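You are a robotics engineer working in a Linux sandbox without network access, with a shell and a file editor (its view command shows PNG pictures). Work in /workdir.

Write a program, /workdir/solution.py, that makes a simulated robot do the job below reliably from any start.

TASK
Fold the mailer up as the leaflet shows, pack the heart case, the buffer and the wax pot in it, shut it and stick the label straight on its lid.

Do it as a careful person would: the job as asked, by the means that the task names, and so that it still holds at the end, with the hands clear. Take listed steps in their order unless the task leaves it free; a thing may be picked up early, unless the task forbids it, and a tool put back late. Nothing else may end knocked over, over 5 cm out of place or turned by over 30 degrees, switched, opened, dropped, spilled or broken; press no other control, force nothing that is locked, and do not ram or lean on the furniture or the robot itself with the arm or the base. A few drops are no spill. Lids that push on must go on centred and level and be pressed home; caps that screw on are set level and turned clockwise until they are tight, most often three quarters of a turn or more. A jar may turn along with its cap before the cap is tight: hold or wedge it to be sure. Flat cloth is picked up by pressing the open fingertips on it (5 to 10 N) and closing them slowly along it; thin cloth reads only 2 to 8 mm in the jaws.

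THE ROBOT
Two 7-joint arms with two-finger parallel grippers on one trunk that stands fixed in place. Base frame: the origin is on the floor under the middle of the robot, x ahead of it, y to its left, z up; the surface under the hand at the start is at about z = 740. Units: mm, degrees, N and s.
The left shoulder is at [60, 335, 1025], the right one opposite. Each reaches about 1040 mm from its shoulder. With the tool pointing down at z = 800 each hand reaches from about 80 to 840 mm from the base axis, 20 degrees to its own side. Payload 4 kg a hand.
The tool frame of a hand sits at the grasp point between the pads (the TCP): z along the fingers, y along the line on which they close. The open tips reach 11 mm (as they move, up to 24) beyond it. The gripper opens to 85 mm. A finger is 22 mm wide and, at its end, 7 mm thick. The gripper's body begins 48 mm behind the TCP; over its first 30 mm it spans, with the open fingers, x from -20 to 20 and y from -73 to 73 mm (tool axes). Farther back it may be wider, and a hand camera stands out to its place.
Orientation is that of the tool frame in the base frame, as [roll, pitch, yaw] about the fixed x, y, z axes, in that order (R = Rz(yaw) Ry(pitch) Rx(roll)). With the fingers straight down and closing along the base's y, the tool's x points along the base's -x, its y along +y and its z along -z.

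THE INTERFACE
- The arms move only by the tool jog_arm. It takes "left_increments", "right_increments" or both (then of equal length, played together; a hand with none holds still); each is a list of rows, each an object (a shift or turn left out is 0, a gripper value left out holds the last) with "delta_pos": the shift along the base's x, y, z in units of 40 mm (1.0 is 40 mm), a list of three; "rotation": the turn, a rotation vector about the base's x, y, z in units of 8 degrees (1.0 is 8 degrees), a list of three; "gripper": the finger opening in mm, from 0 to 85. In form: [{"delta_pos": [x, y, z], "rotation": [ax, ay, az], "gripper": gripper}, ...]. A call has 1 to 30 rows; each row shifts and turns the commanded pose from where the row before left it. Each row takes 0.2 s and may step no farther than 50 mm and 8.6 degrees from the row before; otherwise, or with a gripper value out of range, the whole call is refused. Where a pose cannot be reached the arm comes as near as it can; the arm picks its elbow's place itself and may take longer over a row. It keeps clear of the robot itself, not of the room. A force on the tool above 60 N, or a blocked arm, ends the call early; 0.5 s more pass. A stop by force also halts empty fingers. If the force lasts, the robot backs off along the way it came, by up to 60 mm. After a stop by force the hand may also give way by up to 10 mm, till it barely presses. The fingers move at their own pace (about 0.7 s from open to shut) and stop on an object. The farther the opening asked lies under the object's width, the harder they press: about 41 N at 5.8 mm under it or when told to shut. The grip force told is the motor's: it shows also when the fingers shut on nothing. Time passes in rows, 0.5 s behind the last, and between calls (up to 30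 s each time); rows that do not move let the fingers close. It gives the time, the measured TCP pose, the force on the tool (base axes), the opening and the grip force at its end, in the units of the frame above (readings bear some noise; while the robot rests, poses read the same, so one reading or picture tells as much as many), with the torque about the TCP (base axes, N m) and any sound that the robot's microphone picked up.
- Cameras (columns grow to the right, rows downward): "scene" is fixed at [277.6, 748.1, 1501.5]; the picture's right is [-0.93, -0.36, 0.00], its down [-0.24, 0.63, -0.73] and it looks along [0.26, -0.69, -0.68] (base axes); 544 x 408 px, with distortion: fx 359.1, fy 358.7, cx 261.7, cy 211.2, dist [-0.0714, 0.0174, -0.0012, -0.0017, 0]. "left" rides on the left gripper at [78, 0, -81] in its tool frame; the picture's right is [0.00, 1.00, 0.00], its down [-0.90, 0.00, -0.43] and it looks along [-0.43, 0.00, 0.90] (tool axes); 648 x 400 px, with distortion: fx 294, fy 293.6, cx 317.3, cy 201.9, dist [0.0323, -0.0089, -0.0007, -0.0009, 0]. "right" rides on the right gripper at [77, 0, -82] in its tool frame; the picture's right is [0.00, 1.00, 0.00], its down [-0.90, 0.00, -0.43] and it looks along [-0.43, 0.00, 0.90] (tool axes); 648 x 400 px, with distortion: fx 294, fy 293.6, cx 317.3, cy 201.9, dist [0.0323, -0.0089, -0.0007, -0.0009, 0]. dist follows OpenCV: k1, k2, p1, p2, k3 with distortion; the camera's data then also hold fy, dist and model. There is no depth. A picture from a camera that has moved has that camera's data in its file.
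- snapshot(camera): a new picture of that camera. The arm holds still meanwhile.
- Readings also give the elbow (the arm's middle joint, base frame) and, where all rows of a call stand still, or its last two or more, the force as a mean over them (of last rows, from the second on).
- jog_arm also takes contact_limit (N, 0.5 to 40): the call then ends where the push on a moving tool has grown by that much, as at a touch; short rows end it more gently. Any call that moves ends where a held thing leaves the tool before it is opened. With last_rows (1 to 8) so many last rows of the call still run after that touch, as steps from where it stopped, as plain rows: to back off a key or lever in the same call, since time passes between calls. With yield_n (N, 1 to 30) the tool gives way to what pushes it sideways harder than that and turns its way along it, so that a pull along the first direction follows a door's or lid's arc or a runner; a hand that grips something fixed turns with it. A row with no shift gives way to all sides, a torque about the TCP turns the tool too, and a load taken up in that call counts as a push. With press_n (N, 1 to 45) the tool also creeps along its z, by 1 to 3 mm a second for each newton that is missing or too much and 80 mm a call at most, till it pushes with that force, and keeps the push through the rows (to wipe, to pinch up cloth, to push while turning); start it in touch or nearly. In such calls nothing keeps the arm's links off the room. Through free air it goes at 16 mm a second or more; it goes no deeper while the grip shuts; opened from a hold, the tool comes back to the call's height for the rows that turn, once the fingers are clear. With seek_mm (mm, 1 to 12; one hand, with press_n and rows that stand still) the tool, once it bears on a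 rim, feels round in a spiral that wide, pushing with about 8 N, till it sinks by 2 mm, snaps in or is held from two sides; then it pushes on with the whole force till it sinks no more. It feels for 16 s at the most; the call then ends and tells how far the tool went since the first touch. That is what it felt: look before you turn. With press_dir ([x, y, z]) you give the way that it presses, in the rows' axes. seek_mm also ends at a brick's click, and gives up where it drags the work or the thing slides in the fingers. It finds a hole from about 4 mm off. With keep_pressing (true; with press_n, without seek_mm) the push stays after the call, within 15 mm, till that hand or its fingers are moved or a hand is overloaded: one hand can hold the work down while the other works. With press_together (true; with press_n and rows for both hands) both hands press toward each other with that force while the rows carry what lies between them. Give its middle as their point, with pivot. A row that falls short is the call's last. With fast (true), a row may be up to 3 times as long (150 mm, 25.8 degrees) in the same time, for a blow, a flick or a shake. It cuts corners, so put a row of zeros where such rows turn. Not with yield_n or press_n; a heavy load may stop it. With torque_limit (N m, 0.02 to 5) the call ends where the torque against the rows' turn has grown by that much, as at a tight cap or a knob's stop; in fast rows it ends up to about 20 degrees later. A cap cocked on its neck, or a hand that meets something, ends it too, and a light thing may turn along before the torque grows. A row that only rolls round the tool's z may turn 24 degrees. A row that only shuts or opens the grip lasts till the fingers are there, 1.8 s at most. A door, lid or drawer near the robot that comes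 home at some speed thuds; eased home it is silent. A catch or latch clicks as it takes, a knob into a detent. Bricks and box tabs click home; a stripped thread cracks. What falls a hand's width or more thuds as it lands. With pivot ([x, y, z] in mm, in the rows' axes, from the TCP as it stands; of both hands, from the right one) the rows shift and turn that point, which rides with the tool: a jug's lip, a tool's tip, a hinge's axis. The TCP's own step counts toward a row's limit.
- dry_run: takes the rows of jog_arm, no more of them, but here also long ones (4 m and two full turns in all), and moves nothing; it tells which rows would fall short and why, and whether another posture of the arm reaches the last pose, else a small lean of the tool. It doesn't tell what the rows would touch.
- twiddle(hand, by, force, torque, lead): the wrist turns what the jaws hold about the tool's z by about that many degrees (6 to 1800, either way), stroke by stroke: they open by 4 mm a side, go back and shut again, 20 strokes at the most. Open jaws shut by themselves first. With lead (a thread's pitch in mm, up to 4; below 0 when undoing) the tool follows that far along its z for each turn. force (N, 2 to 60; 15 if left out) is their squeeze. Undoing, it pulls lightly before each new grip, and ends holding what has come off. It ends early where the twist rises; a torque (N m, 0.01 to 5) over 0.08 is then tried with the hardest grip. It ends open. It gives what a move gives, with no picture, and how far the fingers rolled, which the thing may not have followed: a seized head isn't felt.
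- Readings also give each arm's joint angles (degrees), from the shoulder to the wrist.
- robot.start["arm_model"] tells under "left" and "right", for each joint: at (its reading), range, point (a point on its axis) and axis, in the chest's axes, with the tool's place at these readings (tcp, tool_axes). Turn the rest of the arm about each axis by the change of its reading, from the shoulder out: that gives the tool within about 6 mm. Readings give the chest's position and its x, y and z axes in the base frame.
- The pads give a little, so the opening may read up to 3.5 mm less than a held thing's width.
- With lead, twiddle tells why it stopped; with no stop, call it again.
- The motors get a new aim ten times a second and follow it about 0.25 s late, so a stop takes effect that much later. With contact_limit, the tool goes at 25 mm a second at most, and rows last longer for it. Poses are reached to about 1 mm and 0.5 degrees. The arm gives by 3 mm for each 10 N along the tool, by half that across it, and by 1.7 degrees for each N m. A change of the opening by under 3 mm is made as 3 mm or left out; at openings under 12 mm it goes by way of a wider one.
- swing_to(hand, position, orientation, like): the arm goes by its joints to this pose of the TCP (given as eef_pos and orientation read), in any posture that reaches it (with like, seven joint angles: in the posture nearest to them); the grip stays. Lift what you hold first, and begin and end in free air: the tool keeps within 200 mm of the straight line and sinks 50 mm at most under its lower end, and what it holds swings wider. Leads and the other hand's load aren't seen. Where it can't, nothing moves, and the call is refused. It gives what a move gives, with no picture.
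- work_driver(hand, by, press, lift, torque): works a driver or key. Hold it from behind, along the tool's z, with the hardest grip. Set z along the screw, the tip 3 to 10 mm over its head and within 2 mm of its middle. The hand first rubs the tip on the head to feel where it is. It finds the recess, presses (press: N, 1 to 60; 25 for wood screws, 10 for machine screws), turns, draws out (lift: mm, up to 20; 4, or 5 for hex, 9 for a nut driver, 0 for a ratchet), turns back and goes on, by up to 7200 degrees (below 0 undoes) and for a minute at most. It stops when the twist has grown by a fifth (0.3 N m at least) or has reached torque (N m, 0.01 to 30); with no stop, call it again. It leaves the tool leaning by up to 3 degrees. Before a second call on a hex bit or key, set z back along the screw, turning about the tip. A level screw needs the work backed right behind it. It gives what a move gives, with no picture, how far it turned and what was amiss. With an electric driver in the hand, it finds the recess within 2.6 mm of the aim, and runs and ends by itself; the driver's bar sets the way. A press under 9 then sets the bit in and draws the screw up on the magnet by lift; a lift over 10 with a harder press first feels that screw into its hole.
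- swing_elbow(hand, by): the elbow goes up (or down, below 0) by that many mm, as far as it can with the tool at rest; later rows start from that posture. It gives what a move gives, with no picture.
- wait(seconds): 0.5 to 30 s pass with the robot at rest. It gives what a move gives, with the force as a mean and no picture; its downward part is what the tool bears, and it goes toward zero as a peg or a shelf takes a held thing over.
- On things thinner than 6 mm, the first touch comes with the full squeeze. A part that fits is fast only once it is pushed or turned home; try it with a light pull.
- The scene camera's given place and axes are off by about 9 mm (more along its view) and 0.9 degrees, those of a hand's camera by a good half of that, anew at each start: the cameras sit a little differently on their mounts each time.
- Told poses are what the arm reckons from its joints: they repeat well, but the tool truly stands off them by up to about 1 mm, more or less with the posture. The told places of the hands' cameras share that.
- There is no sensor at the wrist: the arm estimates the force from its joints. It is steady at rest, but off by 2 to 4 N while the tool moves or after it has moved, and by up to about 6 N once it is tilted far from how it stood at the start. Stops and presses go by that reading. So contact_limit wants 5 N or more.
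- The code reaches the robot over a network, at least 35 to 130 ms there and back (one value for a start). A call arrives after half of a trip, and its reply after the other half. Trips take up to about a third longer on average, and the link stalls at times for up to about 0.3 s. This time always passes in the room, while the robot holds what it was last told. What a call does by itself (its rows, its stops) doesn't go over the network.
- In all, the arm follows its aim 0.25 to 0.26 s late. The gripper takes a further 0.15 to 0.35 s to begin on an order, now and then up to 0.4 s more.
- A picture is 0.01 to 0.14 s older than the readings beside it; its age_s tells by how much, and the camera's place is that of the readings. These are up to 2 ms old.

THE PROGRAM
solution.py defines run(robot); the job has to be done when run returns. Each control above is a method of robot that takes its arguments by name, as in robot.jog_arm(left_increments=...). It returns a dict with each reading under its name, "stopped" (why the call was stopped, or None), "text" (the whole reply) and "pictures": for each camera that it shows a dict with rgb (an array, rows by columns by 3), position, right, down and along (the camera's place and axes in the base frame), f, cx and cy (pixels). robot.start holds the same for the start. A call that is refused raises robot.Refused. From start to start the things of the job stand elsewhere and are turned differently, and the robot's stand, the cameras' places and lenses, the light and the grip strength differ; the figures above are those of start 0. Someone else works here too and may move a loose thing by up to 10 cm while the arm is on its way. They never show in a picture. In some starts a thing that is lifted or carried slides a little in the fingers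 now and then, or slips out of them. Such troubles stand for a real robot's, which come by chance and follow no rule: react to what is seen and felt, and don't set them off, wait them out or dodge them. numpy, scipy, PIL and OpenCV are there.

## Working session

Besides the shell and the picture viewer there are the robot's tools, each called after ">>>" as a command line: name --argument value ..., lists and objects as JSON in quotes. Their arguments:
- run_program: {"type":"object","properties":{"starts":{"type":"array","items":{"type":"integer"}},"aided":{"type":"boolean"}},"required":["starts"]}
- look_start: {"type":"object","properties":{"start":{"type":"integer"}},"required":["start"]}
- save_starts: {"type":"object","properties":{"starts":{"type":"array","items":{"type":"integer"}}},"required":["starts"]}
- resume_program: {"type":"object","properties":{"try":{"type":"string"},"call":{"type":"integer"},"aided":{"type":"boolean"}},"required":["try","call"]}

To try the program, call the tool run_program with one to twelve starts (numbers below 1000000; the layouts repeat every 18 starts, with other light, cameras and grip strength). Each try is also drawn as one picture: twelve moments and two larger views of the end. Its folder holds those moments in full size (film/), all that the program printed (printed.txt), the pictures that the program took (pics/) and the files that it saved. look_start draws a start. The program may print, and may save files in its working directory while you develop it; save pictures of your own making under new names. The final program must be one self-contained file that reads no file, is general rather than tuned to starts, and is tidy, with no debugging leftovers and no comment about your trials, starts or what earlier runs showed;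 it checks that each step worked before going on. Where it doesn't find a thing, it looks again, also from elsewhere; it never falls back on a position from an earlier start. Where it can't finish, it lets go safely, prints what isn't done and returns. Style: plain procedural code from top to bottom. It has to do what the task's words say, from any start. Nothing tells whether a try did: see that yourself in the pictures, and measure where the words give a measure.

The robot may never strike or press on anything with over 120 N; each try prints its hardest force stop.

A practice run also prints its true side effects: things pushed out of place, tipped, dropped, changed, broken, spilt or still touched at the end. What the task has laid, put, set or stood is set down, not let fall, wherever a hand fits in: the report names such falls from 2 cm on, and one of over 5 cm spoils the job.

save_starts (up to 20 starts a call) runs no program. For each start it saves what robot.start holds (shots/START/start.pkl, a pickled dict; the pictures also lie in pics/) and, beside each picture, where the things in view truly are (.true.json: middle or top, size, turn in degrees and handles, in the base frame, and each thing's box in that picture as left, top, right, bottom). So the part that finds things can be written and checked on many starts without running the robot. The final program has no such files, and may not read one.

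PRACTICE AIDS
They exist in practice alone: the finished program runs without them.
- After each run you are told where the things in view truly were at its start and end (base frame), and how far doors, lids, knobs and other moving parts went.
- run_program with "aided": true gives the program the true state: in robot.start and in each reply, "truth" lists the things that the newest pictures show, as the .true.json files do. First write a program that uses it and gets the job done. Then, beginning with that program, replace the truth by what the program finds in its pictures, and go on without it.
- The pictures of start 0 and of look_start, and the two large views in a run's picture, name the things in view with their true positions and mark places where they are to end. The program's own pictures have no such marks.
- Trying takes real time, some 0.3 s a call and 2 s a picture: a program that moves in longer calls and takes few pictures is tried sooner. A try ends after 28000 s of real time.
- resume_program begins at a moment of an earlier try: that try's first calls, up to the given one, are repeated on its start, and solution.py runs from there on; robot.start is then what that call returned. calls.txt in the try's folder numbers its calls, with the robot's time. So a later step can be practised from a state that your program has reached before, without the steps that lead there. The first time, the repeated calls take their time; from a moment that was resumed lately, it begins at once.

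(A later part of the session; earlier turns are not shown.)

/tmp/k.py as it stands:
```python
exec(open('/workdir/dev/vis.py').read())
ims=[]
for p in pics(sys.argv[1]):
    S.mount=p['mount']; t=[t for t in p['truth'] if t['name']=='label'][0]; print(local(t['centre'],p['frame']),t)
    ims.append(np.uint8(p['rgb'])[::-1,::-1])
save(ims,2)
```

```bash
cd /workdir; d=$(ls runs | tail -1); grep "^#.*rest:" runs/$d/log.txt | cut -c1-120; python /tmp/k.py $d | cut -c1-200
```

```text
#215 t418 rest: L[10.4,74.4,79.2] g0.0 F[3,-4,15] R[8.1,21.3,148.8] g0.5 F[0,-6,2] |[449,109,741]4/0 bw=91 lbe=90 lfe=90
#217 t420 rest: R[-4.9,21.2,138.6] g0.5 F[0,-5,3] |[449,109,741]4/0 fw=89 l[26,-19,111]-89/40
#219 t421 rest: R[-16.4,20.8,127.1] g0.5 F[1,-6,2] |[449,109,741]4/0  l[18,-20,107]-87/31
#221 t422 rest: R[-23.8,21.8,114.8] g0.5 F[0,-5,2] |[449,109,741]4/0  l[12,-19,100]-86/22
#223 t423 rest: R[-29.4,21.2,102.7] g0.5 F[-2,-5,2] |[449,109,741]4/0  l[8,-20,94]-84/11
#225 t424 rest: R[-30.5,21.8,96.4] g0.5 F[0,-5,9] |[449,109,741]4/0  l[8,-19,90]-84/6
[ 23.88 -18.14 118.  ] {'name': 'label', 'centre': [473.0, 93.0, 858.0], 'size': [100.0, 91.0, 0.0], 'yaw': -82.0, 'tilt': 105, 'foot_top_z': [817.0, 898.0]}
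[ 25.8  -19.28 111.  ] {'name': 'label', 'centre': [475.0, 92.0, 851.0], 'size': [100.0, 91.0, 0.0], 'yaw': -85.0, 'tilt': 40, 'foot_top_z': [816.0, 887.0]}
[ 17.75 -19.7  107.  ] {'name': 'label', 'centre': [467.0, 91.0, 847.0], 'size': [100.0, 91.0, 0.0], 'yaw': -83.0, 'tilt': 31, 'foot_top_z': [818.0, 876.0]}
[ 11.77 -19.27 100.  ] {'name': 'label', 'centre': [461.0, 91.0, 840.0], 'size': [100.0, 91.0, 0.0], 'yaw': -82.0, 'tilt': 22, 'foot_top_z': [817.0, 863.0]}
[  7.71 -19.99  94.  ] {'name': 'label', 'centre': [457.0, 90.0, 834.0], 'size': [100.0, 91.0, 0.0], 'yaw': -80.0, 'tilt': 11, 'foot_top_z': [816.0, 851.0]}
[  7.78 -18.99  89.  ] {'name': 'label', 'centre': [457.0, 91.0, 829.0], 'size': [100.0, 91.0, 0.0], 'yaw': -80.0, 'tilt': 5, 'foot_top_z': [815.0, 844.0]}
```

View /tmp/a.png

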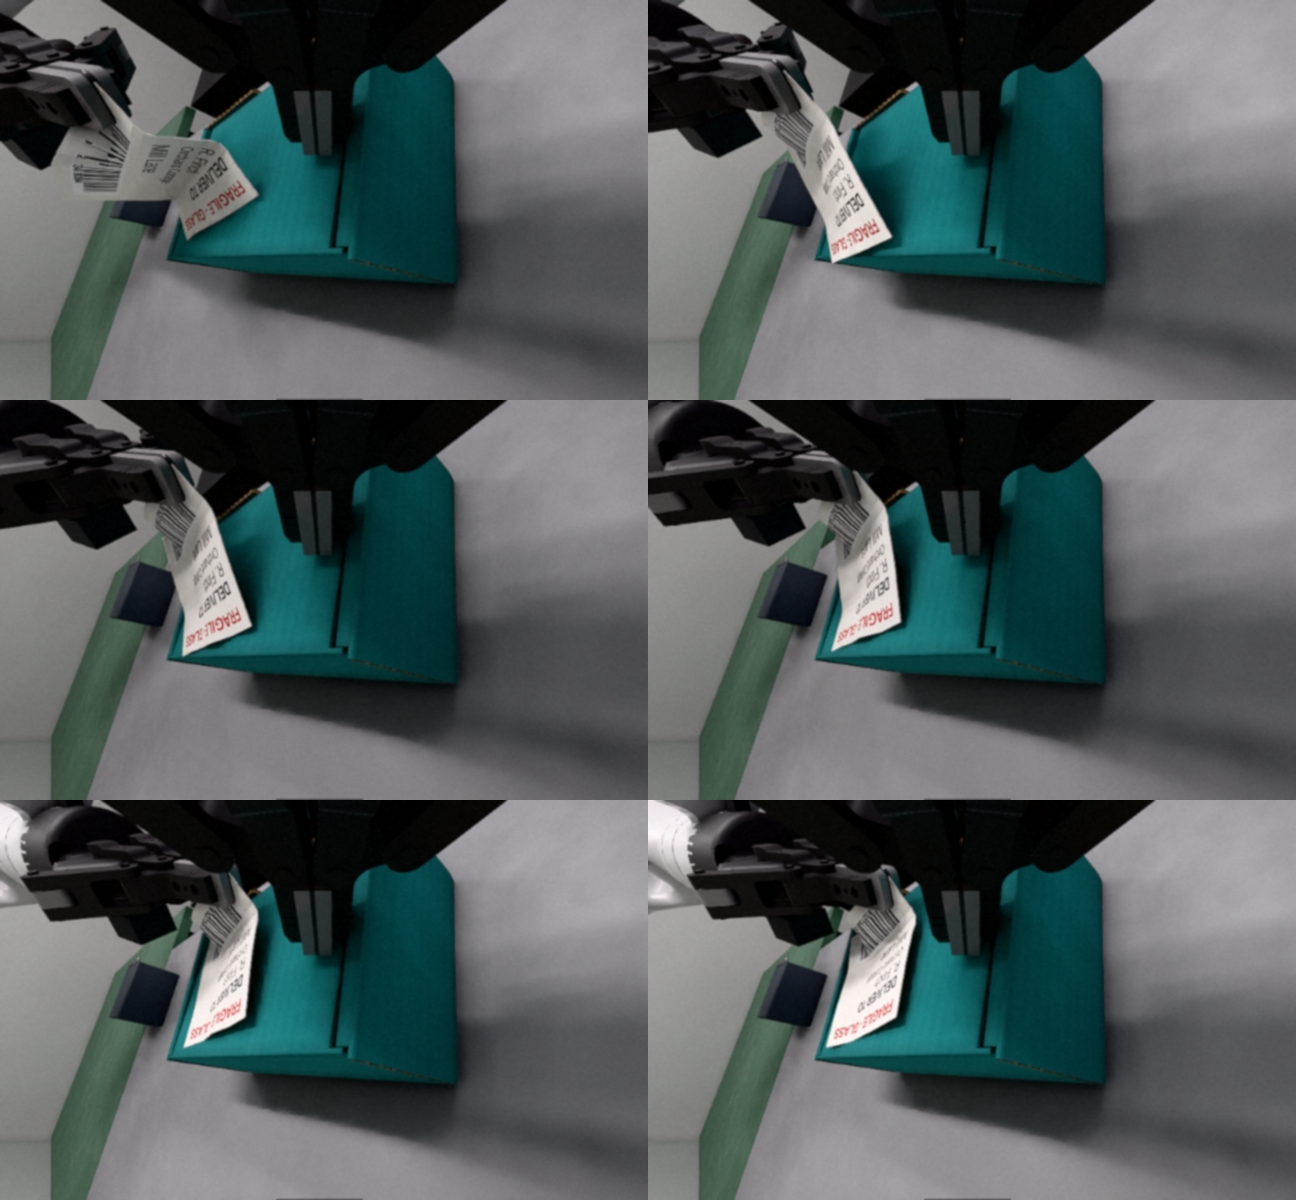

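```bash
cd /workdir && cat src/60_label.py && cat src/90_run.py
```

```text
# ---------------------------------------------------------------- the label

LABEL_V = -20


def label_grip(angle, u, v, w, swivel, g=0, out=0):
    """The fingers on the label's front left corner, which is bent up about (u, w) by this angle.

    The label's middle line is at v.  The swivel takes the wrist out to the right.
    """
    radius = 13 + 11 * abs(sin(swivel))
    turn = ry(angle) * rz(swivel) * ry(-90) * rz(-90)
    return backed(at(u - radius * cos(angle), v + 34 + 8 * sin(max(0, swivel)), w + radius * sin(angle), turn, g), out)


def choose_swivel(feeder):
    """The least swivel with which the wrist is not too near the shoulder."""
    def margin(swivel):
        return min(reach_margin("right", [label_grip(28, -15.2, 0, 75, swivel, 32, 40)], feeder),
                   reach_margin("right", [label_grip(48, -13.2, LABEL_V, TOP, swivel, 12, 55)], S.frame))
    return max(range(-30, 61, 5), key=lambda swivel: min(margin(swivel), 32) - abs(swivel) / 100)


def peel_label(swivel):
    """Take the label's overhanging edge, bend it up and peel the label off the feeder."""
    def pose(angle, u=-15.2, w=75, g=0):
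        return to_frame(to_base(label_grip(angle, u, 0, w, swivel, g), S.where["label"]), S.frame)

    ahead = rz(S.where["label"][2] - S.frame[2])
    before = shifted(pose(28, g=32), ahead.apply([-40, 0, 8]))
    above = shifted(pose(50, g=32), ahead.apply([-70, 0, 80]))
    move(right=[above, before])
    move(right=pose(28, g=32), step=15)
    grip("right", 0)
    move(right=pose(68), turn=6, loaded=True)
    arc = [pose(68, 15.1 - 30.3 * cos(a), 75 + 30.3 * sin(a)) for a in (15, 30, 45, 60)]
    move(right=arc + [pose(68, 15, 130), pose(60, 15, 200)], step=8, loaded=True)


def label_slide(swivel):
    """Hang the label over the lid and see how far it has slid out of the fingers; None if it is not there."""
    move(at(60, 120, 150, lean(45, 0, 180), 85),
         [label_grip(58, 20, LABEL_V, 200, swivel), label_grip(56, 22, LABEL_V, 175, swivel)], loaded=True)
    picture = look("left")
    slides = np.linspace(-12, 18, 61)
    points = placed([(46 + s * cos(63), v, 115.5 - s * sin(63)) for s in slides for v in range(6, 25, 3)], S.frame)
    covered = 1 - is_card(sample(picture["rgb"], project(picture, points)[None])).mean()
    return np.quantile(slides, covered) if covered > 0.1 else None


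def lay_label(swivel, slide):
    """Roll the label down on the lid from its far edge, and let go once the left hand holds it."""
    def pose(angle, u, w, g=0, out=0):
        return label_grip(angle, u - 2 - slide * cos(angle), LABEL_V, w + slide * sin(angle), swivel, g, out)

    press = lean(45, -10, 180)
    move([at(10, 90, 130, press), at(10, 71, 92, press)], pose(55, 23, 150), loaded=True)
    move(left=at(10, 76, 73, press), step=8)
    way = [(55, 23, 132), (55, 10, 122), (55, -1, 110), (53, -8, 98), (50, -12, 87), (48, -13.2, 80), (48, -13.2, TOP)]
    move(right=[pose(*stage) for stage in way], step=8)
    move(left=[at(10, 71, 92, press), at(34, 8, 92, press), at(34, 14, 73, press)], step=15)
    move(right=pose(48, -13.2, TOP, 12, 4), hold=2)
    move(right=pose(48, -13.2, TOP, 12, 22), step=4)
    move(right=pose(48, -13.2, TOP, 12, 57), step=10)
    move(left=[at(34, 8, 92, press), at(10, 71, 92, press), at(10, 76, 73, press)], step=15)


def smooth_label():
    turn = ry(-15) * lean(10, 0, 0, -1)
    move(right=[at(-20, -30, 130, turn), at(2, LABEL_V, 90, turn)])
    spots = [(2, 0), (2, 33), (32, 33), (32, 0), (32, -33), (2, -33), (-28, 33), (-28, 0), (-28, -33)]
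    for u, v in spots:
        above, down = at(u, LABEL_V + v, 87, turn), at(u, LABEL_V + v, TOP - 4, turn)
        move(right=[above, down, down, down, above], step=12)
    move(left=shifted(aim("left"), (0, 0, 30)), right=at(0, LABEL_V, 130, turn))
    move(left=at(20, 150, 200, lean(30, 0, 150), 85))


def take_label():
    """Peel the label off and bring it over the lid: the hand's swivel and the label's slide."""
    for _ in range(3):
        look_closely("label", -1, 45)
        swivel = choose_swivel(S.where["label"])
        peel_label(swivel)
        if not refit("left", [BOX], [CUT_EDGE], tolerance=2):
            seek_mailer(1, [BOX], [CUT_EDGE])
        slide = label_slide(swivel)
        if slide is not None:
            return swivel, slide
    raise Trouble("the label does not come off the feeder")


def stick_label():
    lay_label(*take_label())
    smooth_label()
    S.where["label"] = goal = (*placed((0, LABEL_V, 0), S.frame)[:2], S.frame[2])
    look_closely("label", -1, 10)
    dx, dy, angle = np.subtract(S.where["label"], goal)
    if np.hypot(dx, dy) > 10 or abs(angle) > 5:
        raise Trouble("the label has not come to lie straight on its place")


# ---------------------------------------------------------------- the job

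STEPS = [("fold the mailer", fold_mailer), ("pack it", pack), ("shut it", shut_lid), ("label it", stick_label)]


def let_go(hand):
    """Lower what a hand holds until it bears on something, open the fingers and draw them back."""
    try:
        if opening(hand) > 0.2 and S.reading[hand + "_finger_force"] > 5:
            S.reading = S.robot.jog_arm(**{hand + "_increments": [{"delta_pos": [0, 0, -0.3]}] * 30}, contact_limit=6)
            S.aim = {name: measured(name, S.aim[name][2]) for name in HANDS}
        grip(hand, np.clip(opening(hand) + 12, 44, 85))
        clear = backed(aim(hand), 70)
        move(**{hand: [clear, shifted(clear, (0, 0, 60))]}, step=20)
    except (Trouble, S.robot.Refused) as trouble:
        print(f"The {hand} hand is not quite clear, because {trouble}.")


def run(robot):
    begin(robot)
    for index, (_, step) in enumerate(STEPS):
        try:
            step()
        except (Trouble, robot.Refused) as trouble:
            for hand in HANDS:
                let_go(hand)
            print(f"Stopped, because {trouble}. Not done: {', '.join(name for name, _ in STEPS[index:])}.")
            return
    print("The mailer is folded, packed, shut and labelled.")
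```

```bash
cd /workdir && cat src/10_motion.py src/15_shapes.py && cat dev/t2.py dev/build.py && cat /tmp/k.py /tmp/j.py
```

```text
"""Fold the mailer as its leaflet shows, pack three things in it, shut it and label it.

A frame is (x, y, angle) on the table.  In the mailer's frame the origin lies under the middle
of its floor, u points to the lid, v to the left and w up.  A pose is (TCP, rotation, opening),
given in the current frame.  Units are mm and degrees.
"""
import re
from types import SimpleNamespace

import cv2
import numpy as np
from scipy.optimize import least_squares
from scipy.spatial import KDTree
from scipy.spatial.transform import Rotation

TABLE = 740.0
BASE = (0.0, 0.0, 0.0)
HANDS = ("left", "right")
HAND = {1: "left", -1: "right"}
SHOULDER = {"left": (60, 335, 1025), "right": (60, -335, 1025)}
DOWN = Rotation.from_matrix(np.diag([-1.0, 1.0, -1.0]))

S = SimpleNamespace()  # robot, reading, aim of each hand, frame, camera mounts


class Trouble(Exception):
    """A step has not worked."""


# ---------------------------------------------------------------- poses

def cos(angle):
    return np.cos(np.radians(angle))


def sin(angle):
    return np.sin(np.radians(angle))


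def rx(angle):
    return Rotation.from_euler("x", angle, degrees=True)


def ry(angle):
    return Rotation.from_euler("y", angle, degrees=True)


def rz(angle):
    return Rotation.from_euler("z", angle, degrees=True)


def lean(tilt, azimuth=0, roll=0, side=1):
    """A hand leaning out to its own side; the azimuth swings it towards the lid."""
    return rz(-azimuth * side) * rx(-tilt * side) * rz(roll * side)


def at(u, v, w, turn=None, g=0, y=0):
    """The pose that puts the fingertips (or a point y across them) at (u, v, w)."""
    rotation = DOWN if turn is None else turn * DOWN
    reach = np.sqrt(57 ** 2 - (g / 2 - 6) ** 2) - 32.7
    return np.array([u, v, w]) - rotation.apply([0, y, reach]), rotation, g


def jaws(pose, g):
    return pose[0], pose[1], g


def shifted(pose, shift):
    return pose[0] + shift, pose[1], pose[2]


def backed(pose, distance):
    return shifted(pose, pose[1].apply([0, 0, -distance]))


def turned(pose, pivot, turn):
    return pivot + turn.apply(pose[0] - pivot), turn * pose[1], pose[2]


def to_base(pose, frame):
    return shifted(turned(pose, np.zeros(3), rz(frame[2])), (frame[0], frame[1], TABLE))


def to_frame(pose, frame):
    return turned(shifted(pose, (-frame[0], -frame[1], -TABLE)), np.zeros(3), rz(-frame[2]))


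def placed(points, frame):
    """Points of a frame in base coordinates."""
    return rz(frame[2]).apply(points) + (frame[0], frame[1], TABLE)


def local(points, frame):
    """Base points in the coordinates of a frame."""
    return rz(-frame[2]).apply(np.subtract(points, (frame[0], frame[1], TABLE)))


# ---------------------------------------------------------------- motion

def aim(hand):
    """The commanded pose of a hand in the current frame."""
    return to_frame(S.aim[hand], S.frame)


def opening(hand):
    return S.reading[hand + "_opening"]


def measured(hand, g):
    rotation = Rotation.from_euler("xyz", S.reading[hand + "_orientation"], degrees=True)
    return np.array(S.reading[hand + "_eef_pos"], float), rotation, g


def held_up(hand):
    """How far a hand stands above its aim."""
    return S.reading[hand + "_eef_pos"][2] - S.aim[hand][0][2]


def difference(start, end):
    return end[0] - start[0], (end[1] * start[1].inv()).as_rotvec(degrees=True)


def subdivide(goals, step, turn):
    """Cut the way from the present aim through the goals into rows for both hands."""
    rows = [S.aim]
    for goal in goals:
        start = rows[-1]
        legs = {hand: difference(start[hand], goal[hand]) for hand in HANDS}
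        longest = max(max(np.linalg.norm(d) / step, np.linalg.norm(a) / turn) for d, a in legs.values())
        count = max(1, int(np.ceil(longest - 1e-6)))
        for part in np.arange(1, count + 1) / count:
            rows.append({hand: (start[hand][0] + part * d,
                                Rotation.from_rotvec(part * a, degrees=True) * start[hand][1],
                                goal[hand][2]) for hand, (d, a) in legs.items()})
    return rows[1:]


def increments(hand, rows):
    poses = [S.aim[hand]] + [row[hand] for row in rows]
    steps = [(*difference(a, b), b[2]) for a, b in zip(poses, poses[1:])]
    return [{"delta_pos": (d / 40).tolist(), "rotation": (a / 8).tolist(), "gripper": float(g)}
            for d, a, g in steps]


def move(left=None, right=None, step=45, turn=8.4, hold=0, loaded=False):
    """Lead one or both hands through poses, then stand still for some rows.

    The robot stops when card slides out of the fingers.  Folding does that on purpose, so the
    way is taken up again, unless the hand is loaded with something that it has to keep.
    """
    paths = {hand: path if isinstance(path, list) else [path]
             for hand, path in zip(HANDS, (left, right)) if path is not None}
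    goals = [{**S.aim, **{hand: to_base(path[min(k, len(path) - 1)], S.frame) for hand, path in paths.items()}}
             for k in range(max(map(len, paths.values())))]
    goals += goals[-1:] * hold
    hands, stops = list(paths), 0
    while goals:
        rows = subdivide(goals, step, turn)
        batch, goals = rows[:30], rows[30:]
        S.reading = S.robot.jog_arm(**{hand + "_increments": increments(hand, batch) for hand in hands})
        S.aim = batch[-1]
        S.clicks += S.reading["text"].count("click")
        stopped = S.reading["stopped"]
        if stopped:
            row = min(int(re.search(r"row (\d+)|$", stopped)[1] or 1), len(batch))
            S.aim = {hand: measured(hand, batch[row - 1][hand][2]) for hand in HANDS}
            hands, stops, goals = HANDS, stops + 1, rows[row - 1:]
            if loaded or stops > 3 or "left the tool" not in stopped:
                raise Trouble(stopped)
    for hand in paths:
        d, a = difference(measured(hand, 0), S.aim[hand])
        if np.linalg.norm(d) > 28 or np.linalg.norm(a) > 7:
            raise Trouble(f"the {hand} hand did not get to its place")


def grip(hand, g):
    move(**{hand: jaws(aim(hand), g)})


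def pause(seconds):
    S.reading = S.robot.wait(seconds=seconds)


def swing(hand, pose, like):
    """Go to a pose by the joints, in the posture nearest to the given one."""
    position, rotation, _ = to_base(pose, S.frame)
    S.reading = S.robot.swing_to(hand=hand, position=position.tolist(), like=like,
                                 orientation=rotation.as_euler("xyz", degrees=True).tolist())
    S.aim = {**S.aim, hand: (position, rotation, S.aim[hand][2])}
    if S.reading["stopped"]:
        S.aim = {name: measured(name, S.aim[name][2]) for name in HANDS}
        raise Trouble(S.reading["stopped"])


def begin(robot):
    S.robot, S.reading, S.frame, S.clicks = robot, robot.start, BASE, 0
    S.aim = {hand: measured(hand, min(85, round(opening(hand)))) for hand in HANDS}
    S.mount = {hand: np.zeros(6) for hand in HANDS}


# ---------------------------------------------------------------- the mailer's shape

CARD = 2.7


def slab(corners, low=0.0, high=CARD):
    return np.array([(u, v, w) for u, v in corners for w in (low, high)], float)


def block(u0, u1, half_width, low=0.0, high=CARD):
    return slab([(u, v) for u in (u0, u1) for v in (-half_width, half_width)], low, high)


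def both(solid):
    return [solid, solid * (1, -1, 1)]


EAR = slab([(61, 95), (61, 149.1), (115.8, 149.1), (129.5, 124.5), (131.5, 95)])
WING = slab([(136, 87), (142, 108), (157.2, 129.5), (184.7, 152.3), (218.3, 152.3), (241.6, 87)])
TUCK = np.vstack(both(slab([(248, 81.6), (300, 81.6), (310.4, 76.1), (316.7, 64.7)])))
OUTER = slab([(-59.9, 94), (59.9, 94), (59.9, 174), (-59.9, 174)])
INNER = slab([(-55.9, 174), (55.9, 174), (52.8, 252.7), (-52.8, 252.7)])
FLOOR = [block(-60, 60, 98), *both(OUTER), *both(INNER)]
FRONT = [block(-133.3, -59, 95), *both(EAR * (-1, 1, 1))]
BACK = [block(59, 133.3, 95), *both(EAR), block(133, 249, 87.2), *both(WING), TUCK]
BLANK = FLOOR + FRONT + BACK
FRONT_UP = block(-75, -45, 152, 12, 80)
BACK_UP = block(45, 75, 155, 12, 262)
TOP = 77.7
BOX = block(-59, 59, 98.2, 0, TOP)
CUT_EDGE = block(-62, -55, 92, 72, 79)
LID_UP = block(45, 75, 155, 70, 262)
WINGS_IN = block(-12, 75, 95, 70, 262)
SOLID = {"heart case": block(-45, 45, 28, 15, 16),
         "wax pot": slab([(25 * cos(a), 25 * sin(a)) for a in range(0, 360, 10)], 4, 17),
         "buffer": block(-33, 33, 17.5, 8, 16),
         "label": block(-45.5, 45.5, 50, 75, 75)}


def marked(name):
    f=globals()[name]
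    def g(*a,**k):
        D.k+=1; mark(f'{name}{D.k}'); return f(*a,**k)
    globals()[name]=g
    for i,(n,s) in enumerate(STEPS):
        if s is f: STEPS[i]=(n,g)
for _n in 'raise_front_wall draw_aside fold_walls fold_side_wall change_sides pack pick_up shut_lid crease_tuck_flap tuck_in stick_label label_slide'.split(): marked(_n)
def told(name):
    f=globals()[name]
    def g(*a,**k):
        r=f(*a,**k)
        if name=='best_fit': say('   fit',np.round(r.frame,1),f'{r.share:.2f}',truth_frame() if 'mailer' in D.T else '')
        elif name=='fit_card':
            if k.get('calibrate'): say('   cal',np.round(r.frame,1),f'{r.share:.2f}',truth_frame() if 'mailer' in D.T else '')
        elif name=='find':
            t=D.T.get(a[1])
            if r or sys._getframe(1).f_code.co_name!='<genexpr>': say('   find',a[1],r and np.round(r,1),t and (t['centre'],t['yaw'],t['tilt']))
        elif name=='packed': say('   packed',{n[0]:(p.min(0).tolist(),p.max(0).tolist()) for n,p in r.items()})
        else: say('  ',name,r if r is None else np.round(r,1))
        return r
    globals()[name]=g
for _n in 'packed best_fit fit_card find choose_place choose_swivel label_slide'.split(): told(_n)
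_run=run
def run(robot):
    robot=Spy(robot)
    if BLOB: restore(robot,BLOB); rest()
    else: _run(robot)
# build.py [body.py [mark.pkl]] -> solution.py ; no args = the final program
import sys,glob,pickle,base64
src=''.join(open(f).read() for f in sorted(glob.glob('/workdir/src/*.py')))
if len(sys.argv)>1:
    model=pickle.load(open('/workdir/shots/0/start.pkl','rb'))['arm_model']
    blob=base64.b64encode(open(sys.argv[2],'rb').read()).decode() if len(sys.argv)>2 else None
    kin=open('/workdir/dev/kin.py').read()
    src+=f"\n_k={{}}; exec({kin!r},_k); clearance=_k['clearance']\nMODEL={model!r}\nBLOB={blob!r}\n"+open('/workdir/dev/tail.py').read()+open(sys.argv[1]).read()
open('/workdir/solution.py','w').write(src)
exec(open('/workdir/dev/vis.py').read())
ims=[]
for p in pics(sys.argv[1]):
    S.mount=p['mount']; t=[t for t in p['truth'] if t['name']=='label'][0]; print(local(t['centre'],p['frame']),t)
    ims.append(np.uint8(p['rgb'])[::-1,::-1])
save(ims,2)
import glob,re,numpy as np
for d in sorted(glob.glob('/workdir/runs/07[4678]_*')+glob.glob('/workdir/runs/084*')):
    L=open(d+'/log.txt').read().split('\n')
    P=[l for l in L if 'peel_label:' in l]; Y=[l for l in L if 'lay_label:' in l]
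    if not Y: continue
    f=lambda l:(re.search(r' l\[([-0-9,]*)\]([-0-9/]*)',l) or ['','',''])
    R=lambda l:(re.search(r' R\[([-0-9.,]*)\] g(\S+)',l) or ['','',''])
    fl=[l for l in L if 'find label' in l and 'None' not in l][-2]
    m=re.search(r'\[(.*?)\] \(\[(.*?)\], (.*?),',fl); a=np.array(m[1].split(),float); b=np.array(m[2].split(','),float)
    e=a[:2]-b[:2]; t=np.radians(a[2]); eu=e@[np.cos(t),np.sin(t)]
    last=[f(l)[0] for l in Y if f(l)[0]][-1]
    print(d[-11:],f'finderr {eu:+.1f}',re.search(r'choose_swivel (\S+)','\n'.join(L))[1],'| hang',R(Y[0])[1],f(Y[0])[0],'| down',R(Y[2])[1],f(Y[2])[0],'| end',last)
```

```bash
cd /workdir && cat src/20_vision.py src/22_find.py src/25_survey.py
```

```text
# ---------------------------------------------------------------- pictures

def look(hand):
    """A picture from a hand camera, with a map of how teal each pixel is."""
    picture = dict(S.robot.snapshot(camera=hand)["pictures"][hand], hand=hand)
    return prepared(picture)


def prepared(picture):
    rgb = cv2.GaussianBlur(np.asarray(picture["rgb"], np.float32), (0, 0), 0.7)
    return dict(picture, rgb=rgb, teal=(rgb[..., 1] + rgb[..., 2]) / 2 - rgb[..., 0])


def project(picture, points, mount=None):
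    """Pixels of base points; the mount corrects the camera's told place and axes."""
    mount = S.mount[picture["hand"]] if mount is None else mount
    axes = np.array([picture["right"], picture["down"], picture["along"]])
    seen = (points - np.asarray(picture["position"])) @ axes.T - mount[:3]
    seen = seen @ Rotation.from_rotvec(mount[3:], degrees=True).as_matrix()
    x, y = np.moveaxis(seen[..., :2] / np.maximum(seen[..., 2:], 10), -1, 0)
    k1, k2, p1, p2, k3 = picture["dist"]
    r2 = np.minimum(x * x + y * y, 2.5)
    scale = 1 + k1 * r2 + k2 * r2 ** 2 + k3 * r2 ** 3
    x, y = (x * scale + 2 * p1 * x * y + p2 * (r2 + 2 * x * x),
            y * scale + 2 * p2 * x * y + p1 * (r2 + 2 * y * y))
    return np.stack([picture["f"] * x + picture["cx"], picture["fy"] * y + picture["cy"]], -1)


def sample(image, pixels):
    pixels = np.clip(pixels, -9, 9999).astype(np.float32)
    return cv2.remap(image, pixels[..., 0], pixels[..., 1], cv2.INTER_LINEAR)


def top_view(picture, frame, height, half, pitch):
    """A level square round the frame's origin as seen from above; rows run along u."""
    ticks = np.arange(-half, half + pitch / 2, pitch)
    u, v = np.meshgrid(ticks, ticks, indexing="ij")
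    points = placed(np.c_[u.ravel(), v.ravel(), np.full(u.size, height)], frame)
    return sample(picture["rgb"], project(picture, points).reshape(*u.shape, 2))


def is_card(rgb):
    red, green, blue = np.moveaxis(rgb, -1, 0)
    return (np.minimum(green, blue) > 1.4 * red + 10) & (blue > 0.8 * green)


def outline(picture, solids, others, frame):
    """Points of convex solids that lie on the common outline, and their outward normals."""
    cover = np.zeros(picture["teal"].shape, np.uint8)
    points, normals = [], []
    for index, solid in enumerate(solids + others):
        pixels = np.clip(project(picture, placed(solid, frame)), -3000, 3000)
        hull = cv2.convexHull(pixels.astype(np.float32), returnPoints=False).ravel()
        cv2.fillConvexPoly(cover, np.int32(pixels[hull] * 16), 1, shift=4)
        for a, b in zip(hull, np.roll(hull, -1)) if index < len(solids) else ():
            along = pixels[b] - pixels[a]
            length = np.linalg.norm(along)
            for part in np.arange(4, length - 3, 4) / max(length, 1):
                points.append(solid[a] + part * (solid[b] - solid[a]))
                normals.append(np.array([along[1], -along[0]]) / length)
    points, normals = np.reshape(points, (-1, 3)), np.reshape(normals, (-1, 2))
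    pixels = project(picture, placed(points, frame))
    keep = np.all((pixels > 4) & (pixels < np.array(cover.shape[::-1]) - 5), axis=1)
    keep &= ~sample(cover, pixels[:, None] + normals[:, None] * [[2.5], [4], [6]]).any(axis=1)
    return points[keep], normals[keep]


def card_edges(picture, solids, others, frame, reach):
    """Where the picture shows the card's edge near the outline: points, normals, pixels."""
    points, normals = outline(picture, solids, others, frame)
    if not len(points):
        return points, normals, normals, 0
    pixels = project(picture, placed(points, frame))
    offsets = np.arange(-reach - 4, reach + 4.1, 0.5)
    lines = pixels[:, None] + normals[:, None] * offsets[:, None]
    teal, rgb = sample(picture["teal"], lines), sample(picture["rgb"], lines)
    drop = teal[:, 5:-11] - teal[:, 11:-5]
    outside = rgb[:, 14:-2]
    drop[~is_card(rgb[:, 2:-14]) | is_card(outside) | (outside[..., 0] < 40)] = 0
    best = np.argmax(drop * np.exp(-0.5 * (offsets[8:-8] / reach) ** 2), axis=1)
    slope = np.maximum(-np.diff(teal), 0)[np.arange(len(best))[:, None], best[:, None] + np.arange(4, 12)] ** 2
    shift = offsets[best + 8] + slope @ np.arange(-1.75, 2, 0.5) / (slope.sum(axis=1) + 1e-6)
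    found = drop.max(axis=1) > 12
    in_sight = np.sum(found | (rgb[:, len(offsets) // 2].max(axis=1) > 45))
    return points[found], normals[found], (pixels + normals * shift[:, None])[found], in_sight


def fit_card(pictures, frame, solids, others=(), calibrate=False):
    """Fit the mailer's frame (and the camera mounts) to the edges in the pictures.

    The fit also has the least share of a picture's outline that agrees with it, and a score that
    grows with that share and with the length of the outline.
    """
    share = score = 0.0
    start = np.r_[frame, S.mount["left"], S.mount["right"]]
    x = start[:15 if calibrate else 3]
    stiffness = np.r_[0.01, 0.01, 0.03, np.tile([0.1, 0.1, 0.1, 1, 1, 1], 2)][:len(x)]

    def unpack(x):
        x = np.r_[x, start[len(x):]]
        return tuple(x[:3]), {"left": x[3:9], "right": x[9:]}

    def misses(x):
        frame, mounts = unpack(x)
        return [np.sum((project(picture, placed(points, frame), mounts[picture["hand"]]) - pixels) * normals, axis=1)
                for picture, (points, normals, pixels, _) in zip(pictures, edges)]

    before = S.mount
    for reach in (14, 8, 4, 3):
        frame, S.mount = unpack(x)
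        edges = [card_edges(picture, solids, list(others), frame, reach) for picture in pictures]
        if min(len(edge[0]) for edge in edges) < 15:
            break
        x = least_squares(lambda x: np.r_[np.concatenate(misses(x)), (x - start[:len(x)]) * stiffness],
                          x, loss="cauchy", f_scale=reach / 6).x
        agreeing = np.array([np.sum(abs(miss) < 1.5) for miss in misses(x)])
        share = min(agreeing / [edge[3] for edge in edges])
        score = share * agreeing.sum()
    S.mount = before
    frame, mounts = unpack(x)
    return SimpleNamespace(frame=frame, mounts=mounts, share=share, score=score)


def search_blank(pictures):
    """The rough frame of the flat blank: its shape is matched to the card in a top view."""
    centre, pitch = (560, 0, 0), 5
    views = np.array([top_view(picture, centre, CARD, 660, pitch) for picture in pictures])
    votes = np.where(is_card(views), 1, np.where(views.max(axis=3) > 60, -1, 0)).sum(axis=0)
    matches = []
    for angle in range(-60, 61, 2):
        shape = np.zeros((141, 141), np.uint8)
        for solid in BLANK:
            cv2.fillConvexPoly(shape, cv2.convexHull(np.int32(rz(angle).apply(solid)[:, 1::-1] / pitch + 70.5)), 1)
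        template = 2.0 * shape - cv2.dilate(shape, np.ones((9, 9), np.uint8))
        score = cv2.matchTemplate(np.float32(np.sign(votes)), np.float32(template), cv2.TM_CCORR)
        row, column = np.unravel_index(score.argmax(), score.shape)
        matches.append((score.max() / shape.sum(), (row + 70) * pitch - 660, (column + 70) * pitch - 660, angle))
    share, x, y, angle = max(matches)
    return (centre[0] + x, centre[1] + y, angle) if share > 0.55 else None


def plain_pixels(rgb):
    """The colours of the greyish pixels, most of which show the table."""
    greyish = (np.ptp(rgb, axis=2) < 0.25 * rgb.max(axis=2)) & (rgb.max(axis=2) > 70)
    return rgb[greyish] if greyish.any() else np.ones((1, 3), np.float32)


def colour_masks(picture, name):
    """Masks that may hold the named thing."""
    plain = plain_pixels(picture["rgb"])
    tint = np.median(plain / plain.mean(axis=1, keepdims=True), axis=0)
    red, green, blue = np.moveaxis(picture["rgb"] / tint, 2, 0)
    if name == "wax pot":
        return [(blue < part * green) & (green > 0.68 * red) & (green < red) & (red > 50) for part in (0.65, 0.45)]
    if name == "buffer":
        return [(blue < part * red) & (blue < 0.9 * green) & (green < 0.8 * red) & (red > 35) for part in (0.5, 0.7)]
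    white = np.minimum(np.minimum(red, green), 1.15 * blue)
    return [white > level for level in 255 * 0.93 ** np.arange(1, 16)]


def red_print(picture, hull):
    """The pixels of red print within a hull."""
    rows, columns = np.nonzero(cv2.fillConvexPoly(np.zeros(picture["teal"].shape, np.uint8), hull, 1))
    redness = -picture["teal"][rows, columns]
    red = redness > max(np.percentile(redness, 95), np.median(redness) + 10)
    return np.c_[columns[red], rows[red]]


def on_level(picture, pixels, height):
    """Where the rays through these pixels meet a level above the table."""
    matrix = np.array([[picture["f"], 0, picture["cx"]], [0, picture["fy"], picture["cy"]], [0, 0, 1]])
    rays = cv2.undistortPoints(np.float32(pixels)[:, None], matrix, np.array(picture["dist"]))[:, 0]
    rays = np.c_[rays, np.ones(len(rays))] @ np.array([picture["right"], picture["down"], picture["along"]])
    x, y, z = picture["position"]
    return (x, y) + rays[:, :2] * (z - TABLE - height) / np.maximum(-rays[:, 2:], 0.1)


def fit_solid(picture, hull, solid, guess):
    """The frame in which a solid looks like this hull, and the misfit in pixels."""
    ways = np.c_[cos(np.arange(0, 360, 10)), sin(np.arange(0, 360, 10))]
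    extent = (hull @ ways.T).max(axis=0) + 0.4
    fit = least_squares(lambda frame: (project(picture, placed(solid, frame)) @ ways.T).max(axis=0) - extent,
                        guess, loss="soft_l1")
    return tuple(fit.x), np.sqrt(np.mean(fit.fun ** 2))


def find(picture, name):
    """The frame of a thing that the picture shows whole, or None.  Red print is at its +u end."""
    solid = SOLID[name]
    size, top = np.sort(np.ptp(solid[:, :2], axis=0)), solid[:, 2].max()
    fits = [(0.035, None)]
    for mask in colour_masks(picture, name):
        for contour in cv2.findContours(np.uint8(mask), cv2.RETR_LIST, cv2.CHAIN_APPROX_SIMPLE)[0]:
            hull = cv2.convexHull(contour)[:, 0]
            area = cv2.contourArea(hull)
            if area < 150 or cv2.contourArea(contour, oriented=True) > -0.7 * area:
                continue
            centre, sides, angle = cv2.minAreaRect(np.float32(on_level(picture, hull, top)))
            if np.abs(np.sort(sides) - size - 3).max() > 15:
                continue
            if name in ("heart case", "label"):
                marks = red_print(picture, hull)
                if len(marks) < 0.02 * area:
                    continue
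                dx, dy = np.median(on_level(picture, marks, top), axis=0) - centre
                angle += 90 * np.round((np.degrees(np.arctan2(dy, dx)) - angle) / 90)
            elif sides[1] > sides[0]:
                angle += 90
            (x, y, angle), misfit = fit_solid(picture, hull, solid, (*centre, angle))
            fits.append((misfit / np.sqrt(area), (x, y, (angle + 180) % 360 - 180)))
    return min(fits, key=lambda fit: fit[0])[1]


def clutter(pictures):
    """Base points at the left where no picture shows the bare table or the card."""
    centre, half, pitch = (600, 350, 0), 400, 4
    views = np.array([top_view(picture, centre, 0, half, pitch) for picture in pictures])
    bare, square = is_card(views).any(axis=0), np.ones((3, 3), np.uint8)
    for view in views:
        shade = view / np.median(plain_pixels(view), axis=0)
        smooth = cv2.morphologyEx(shade[..., 1], cv2.MORPH_GRADIENT, square) < 0.15
        bare |= smooth & (np.ptp(shade, axis=2) < 0.12) & (abs(shade[..., 1] - 1) < 0.35)
    return np.argwhere(cv2.morphologyEx(np.uint8(~bare), cv2.MORPH_OPEN, square)) * pitch - half + centre[:2]


# ---------------------------------------------------------------- looking round

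REST = [0, 15, -20, 90, 5, 75, 150]
LOOKOUTS = [(400, 250), (520, 330), (330, 380), (660, 260), (440, 140), (600, 460), (340, 150)]


def go_to_lookout(side, index=0):
    """Raise a hand high over its own side of the table."""
    x, y = LOOKOUTS[index]
    pose = to_frame(to_base(at(x, side * y, 340, rz(25 * side), 85), BASE), S.frame)
    swing(HAND[side], pose, REST)
    if opening(HAND[side]) < 80:
        grip(HAND[side], 85)


def seek(side, name):
    """Look for a thing from one place after another."""
    for index in range(len(LOOKOUTS)):
        go_to_lookout(side, index)
        frame = find(look(HAND[side]), name)
        if frame:
            return frame
    raise Trouble(f"the {name} is nowhere to be seen")


def best_fit(picture, solids, others, offsets):
    """The best of the fits that begin at these offsets from the mailer's frame."""
    fits = [fit_card([picture], guess, solids, others) for guess in S.frame + offsets.reshape(3, -1).T]
    return max(fits, key=lambda fit: fit.score)


def refit(hand, solids, others=(), tolerance=0):
    """Correct the mailer's frame, if it is off by more than the tolerance in a new picture.

    Returns False if the mailer is not near where it was thought to be.
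    """
    picture = look(hand)
    fit = best_fit(picture, solids, others, np.zeros(3))
    if fit.share < 0.85:
        other = best_fit(picture, solids, others, np.mgrid[-28:29:14, -28:29:14, 0:1])
        if other.share > 0.6 and other.score > 1.15 * fit.score:
            fit = other
    if fit.share > 0.45 and np.linalg.norm(np.subtract(fit.frame, S.frame) * (1, 1, 2)) > tolerance:
        S.frame = fit.frame
    return fit.share > 0.45


def seek_mailer(side, solids, others):
    """Look for the mailer from high up, all round the place where it stood."""
    for index in range(len(LOOKOUTS)):
        go_to_lookout(side, index)
        fit = best_fit(look(HAND[side]), solids, others, np.mgrid[-105:106:35, -105:106:35, -20:21:20])
        if fit.share > 0.65:
            S.frame = fit.frame
            return
    raise Trouble("the mailer is nowhere to be seen")


def survey_blank():
    """Find the flat blank, and calibrate both hand cameras on its outline."""
    views = [(at(60, 130, 280, lean(25, 0, 90), 85), at(60, -130, 280, lean(25, 0, 90, -1), 85)),
             (at(40, 110, 230, ry(-20) * lean(25, 0, 180), 85), at(-120, -130, 230, g=85))]
    for index in range(3):
        go_to_lookout(1, index)
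        go_to_lookout(-1, index)
        pictures = [look(hand) for hand in HANDS]
        blank = search_blank(pictures)
        if not blank:
            continue
        S.frame = (*blank[:2], 0)
        for left, right in views:
            move(left, right)
            pictures += [look(hand) for hand in HANDS]
        fit = fit_card(pictures, blank, BLANK, calibrate=True)
        if fit.share > 0.6:
            S.frame, S.mount = fit.frame, fit.mounts
            return pictures
    raise Trouble("the flat mailer is nowhere to be seen")


def survey():
    """Find the blank, the things, the label and whatever else stands near."""
    pictures = survey_blank()
    S.where = {}
    for name in SOLID:
        side = -1 if name == "label" else 1
        sights = (find(picture, name) for picture in pictures[side < 0::2] + pictures[side > 0::2])
        S.where[name] = next(filter(None, sights), None) or seek(side, name)
    points = clutter(pictures[::2])
    apart = [np.linalg.norm(points - S.where[name][:2], axis=1) > RADIUS[name] + 25 for name in THINGS]
    S.clutter = KDTree(points[np.all(apart, axis=0) & (gap_to(points, FLAT, S.frame) > 15)])
```

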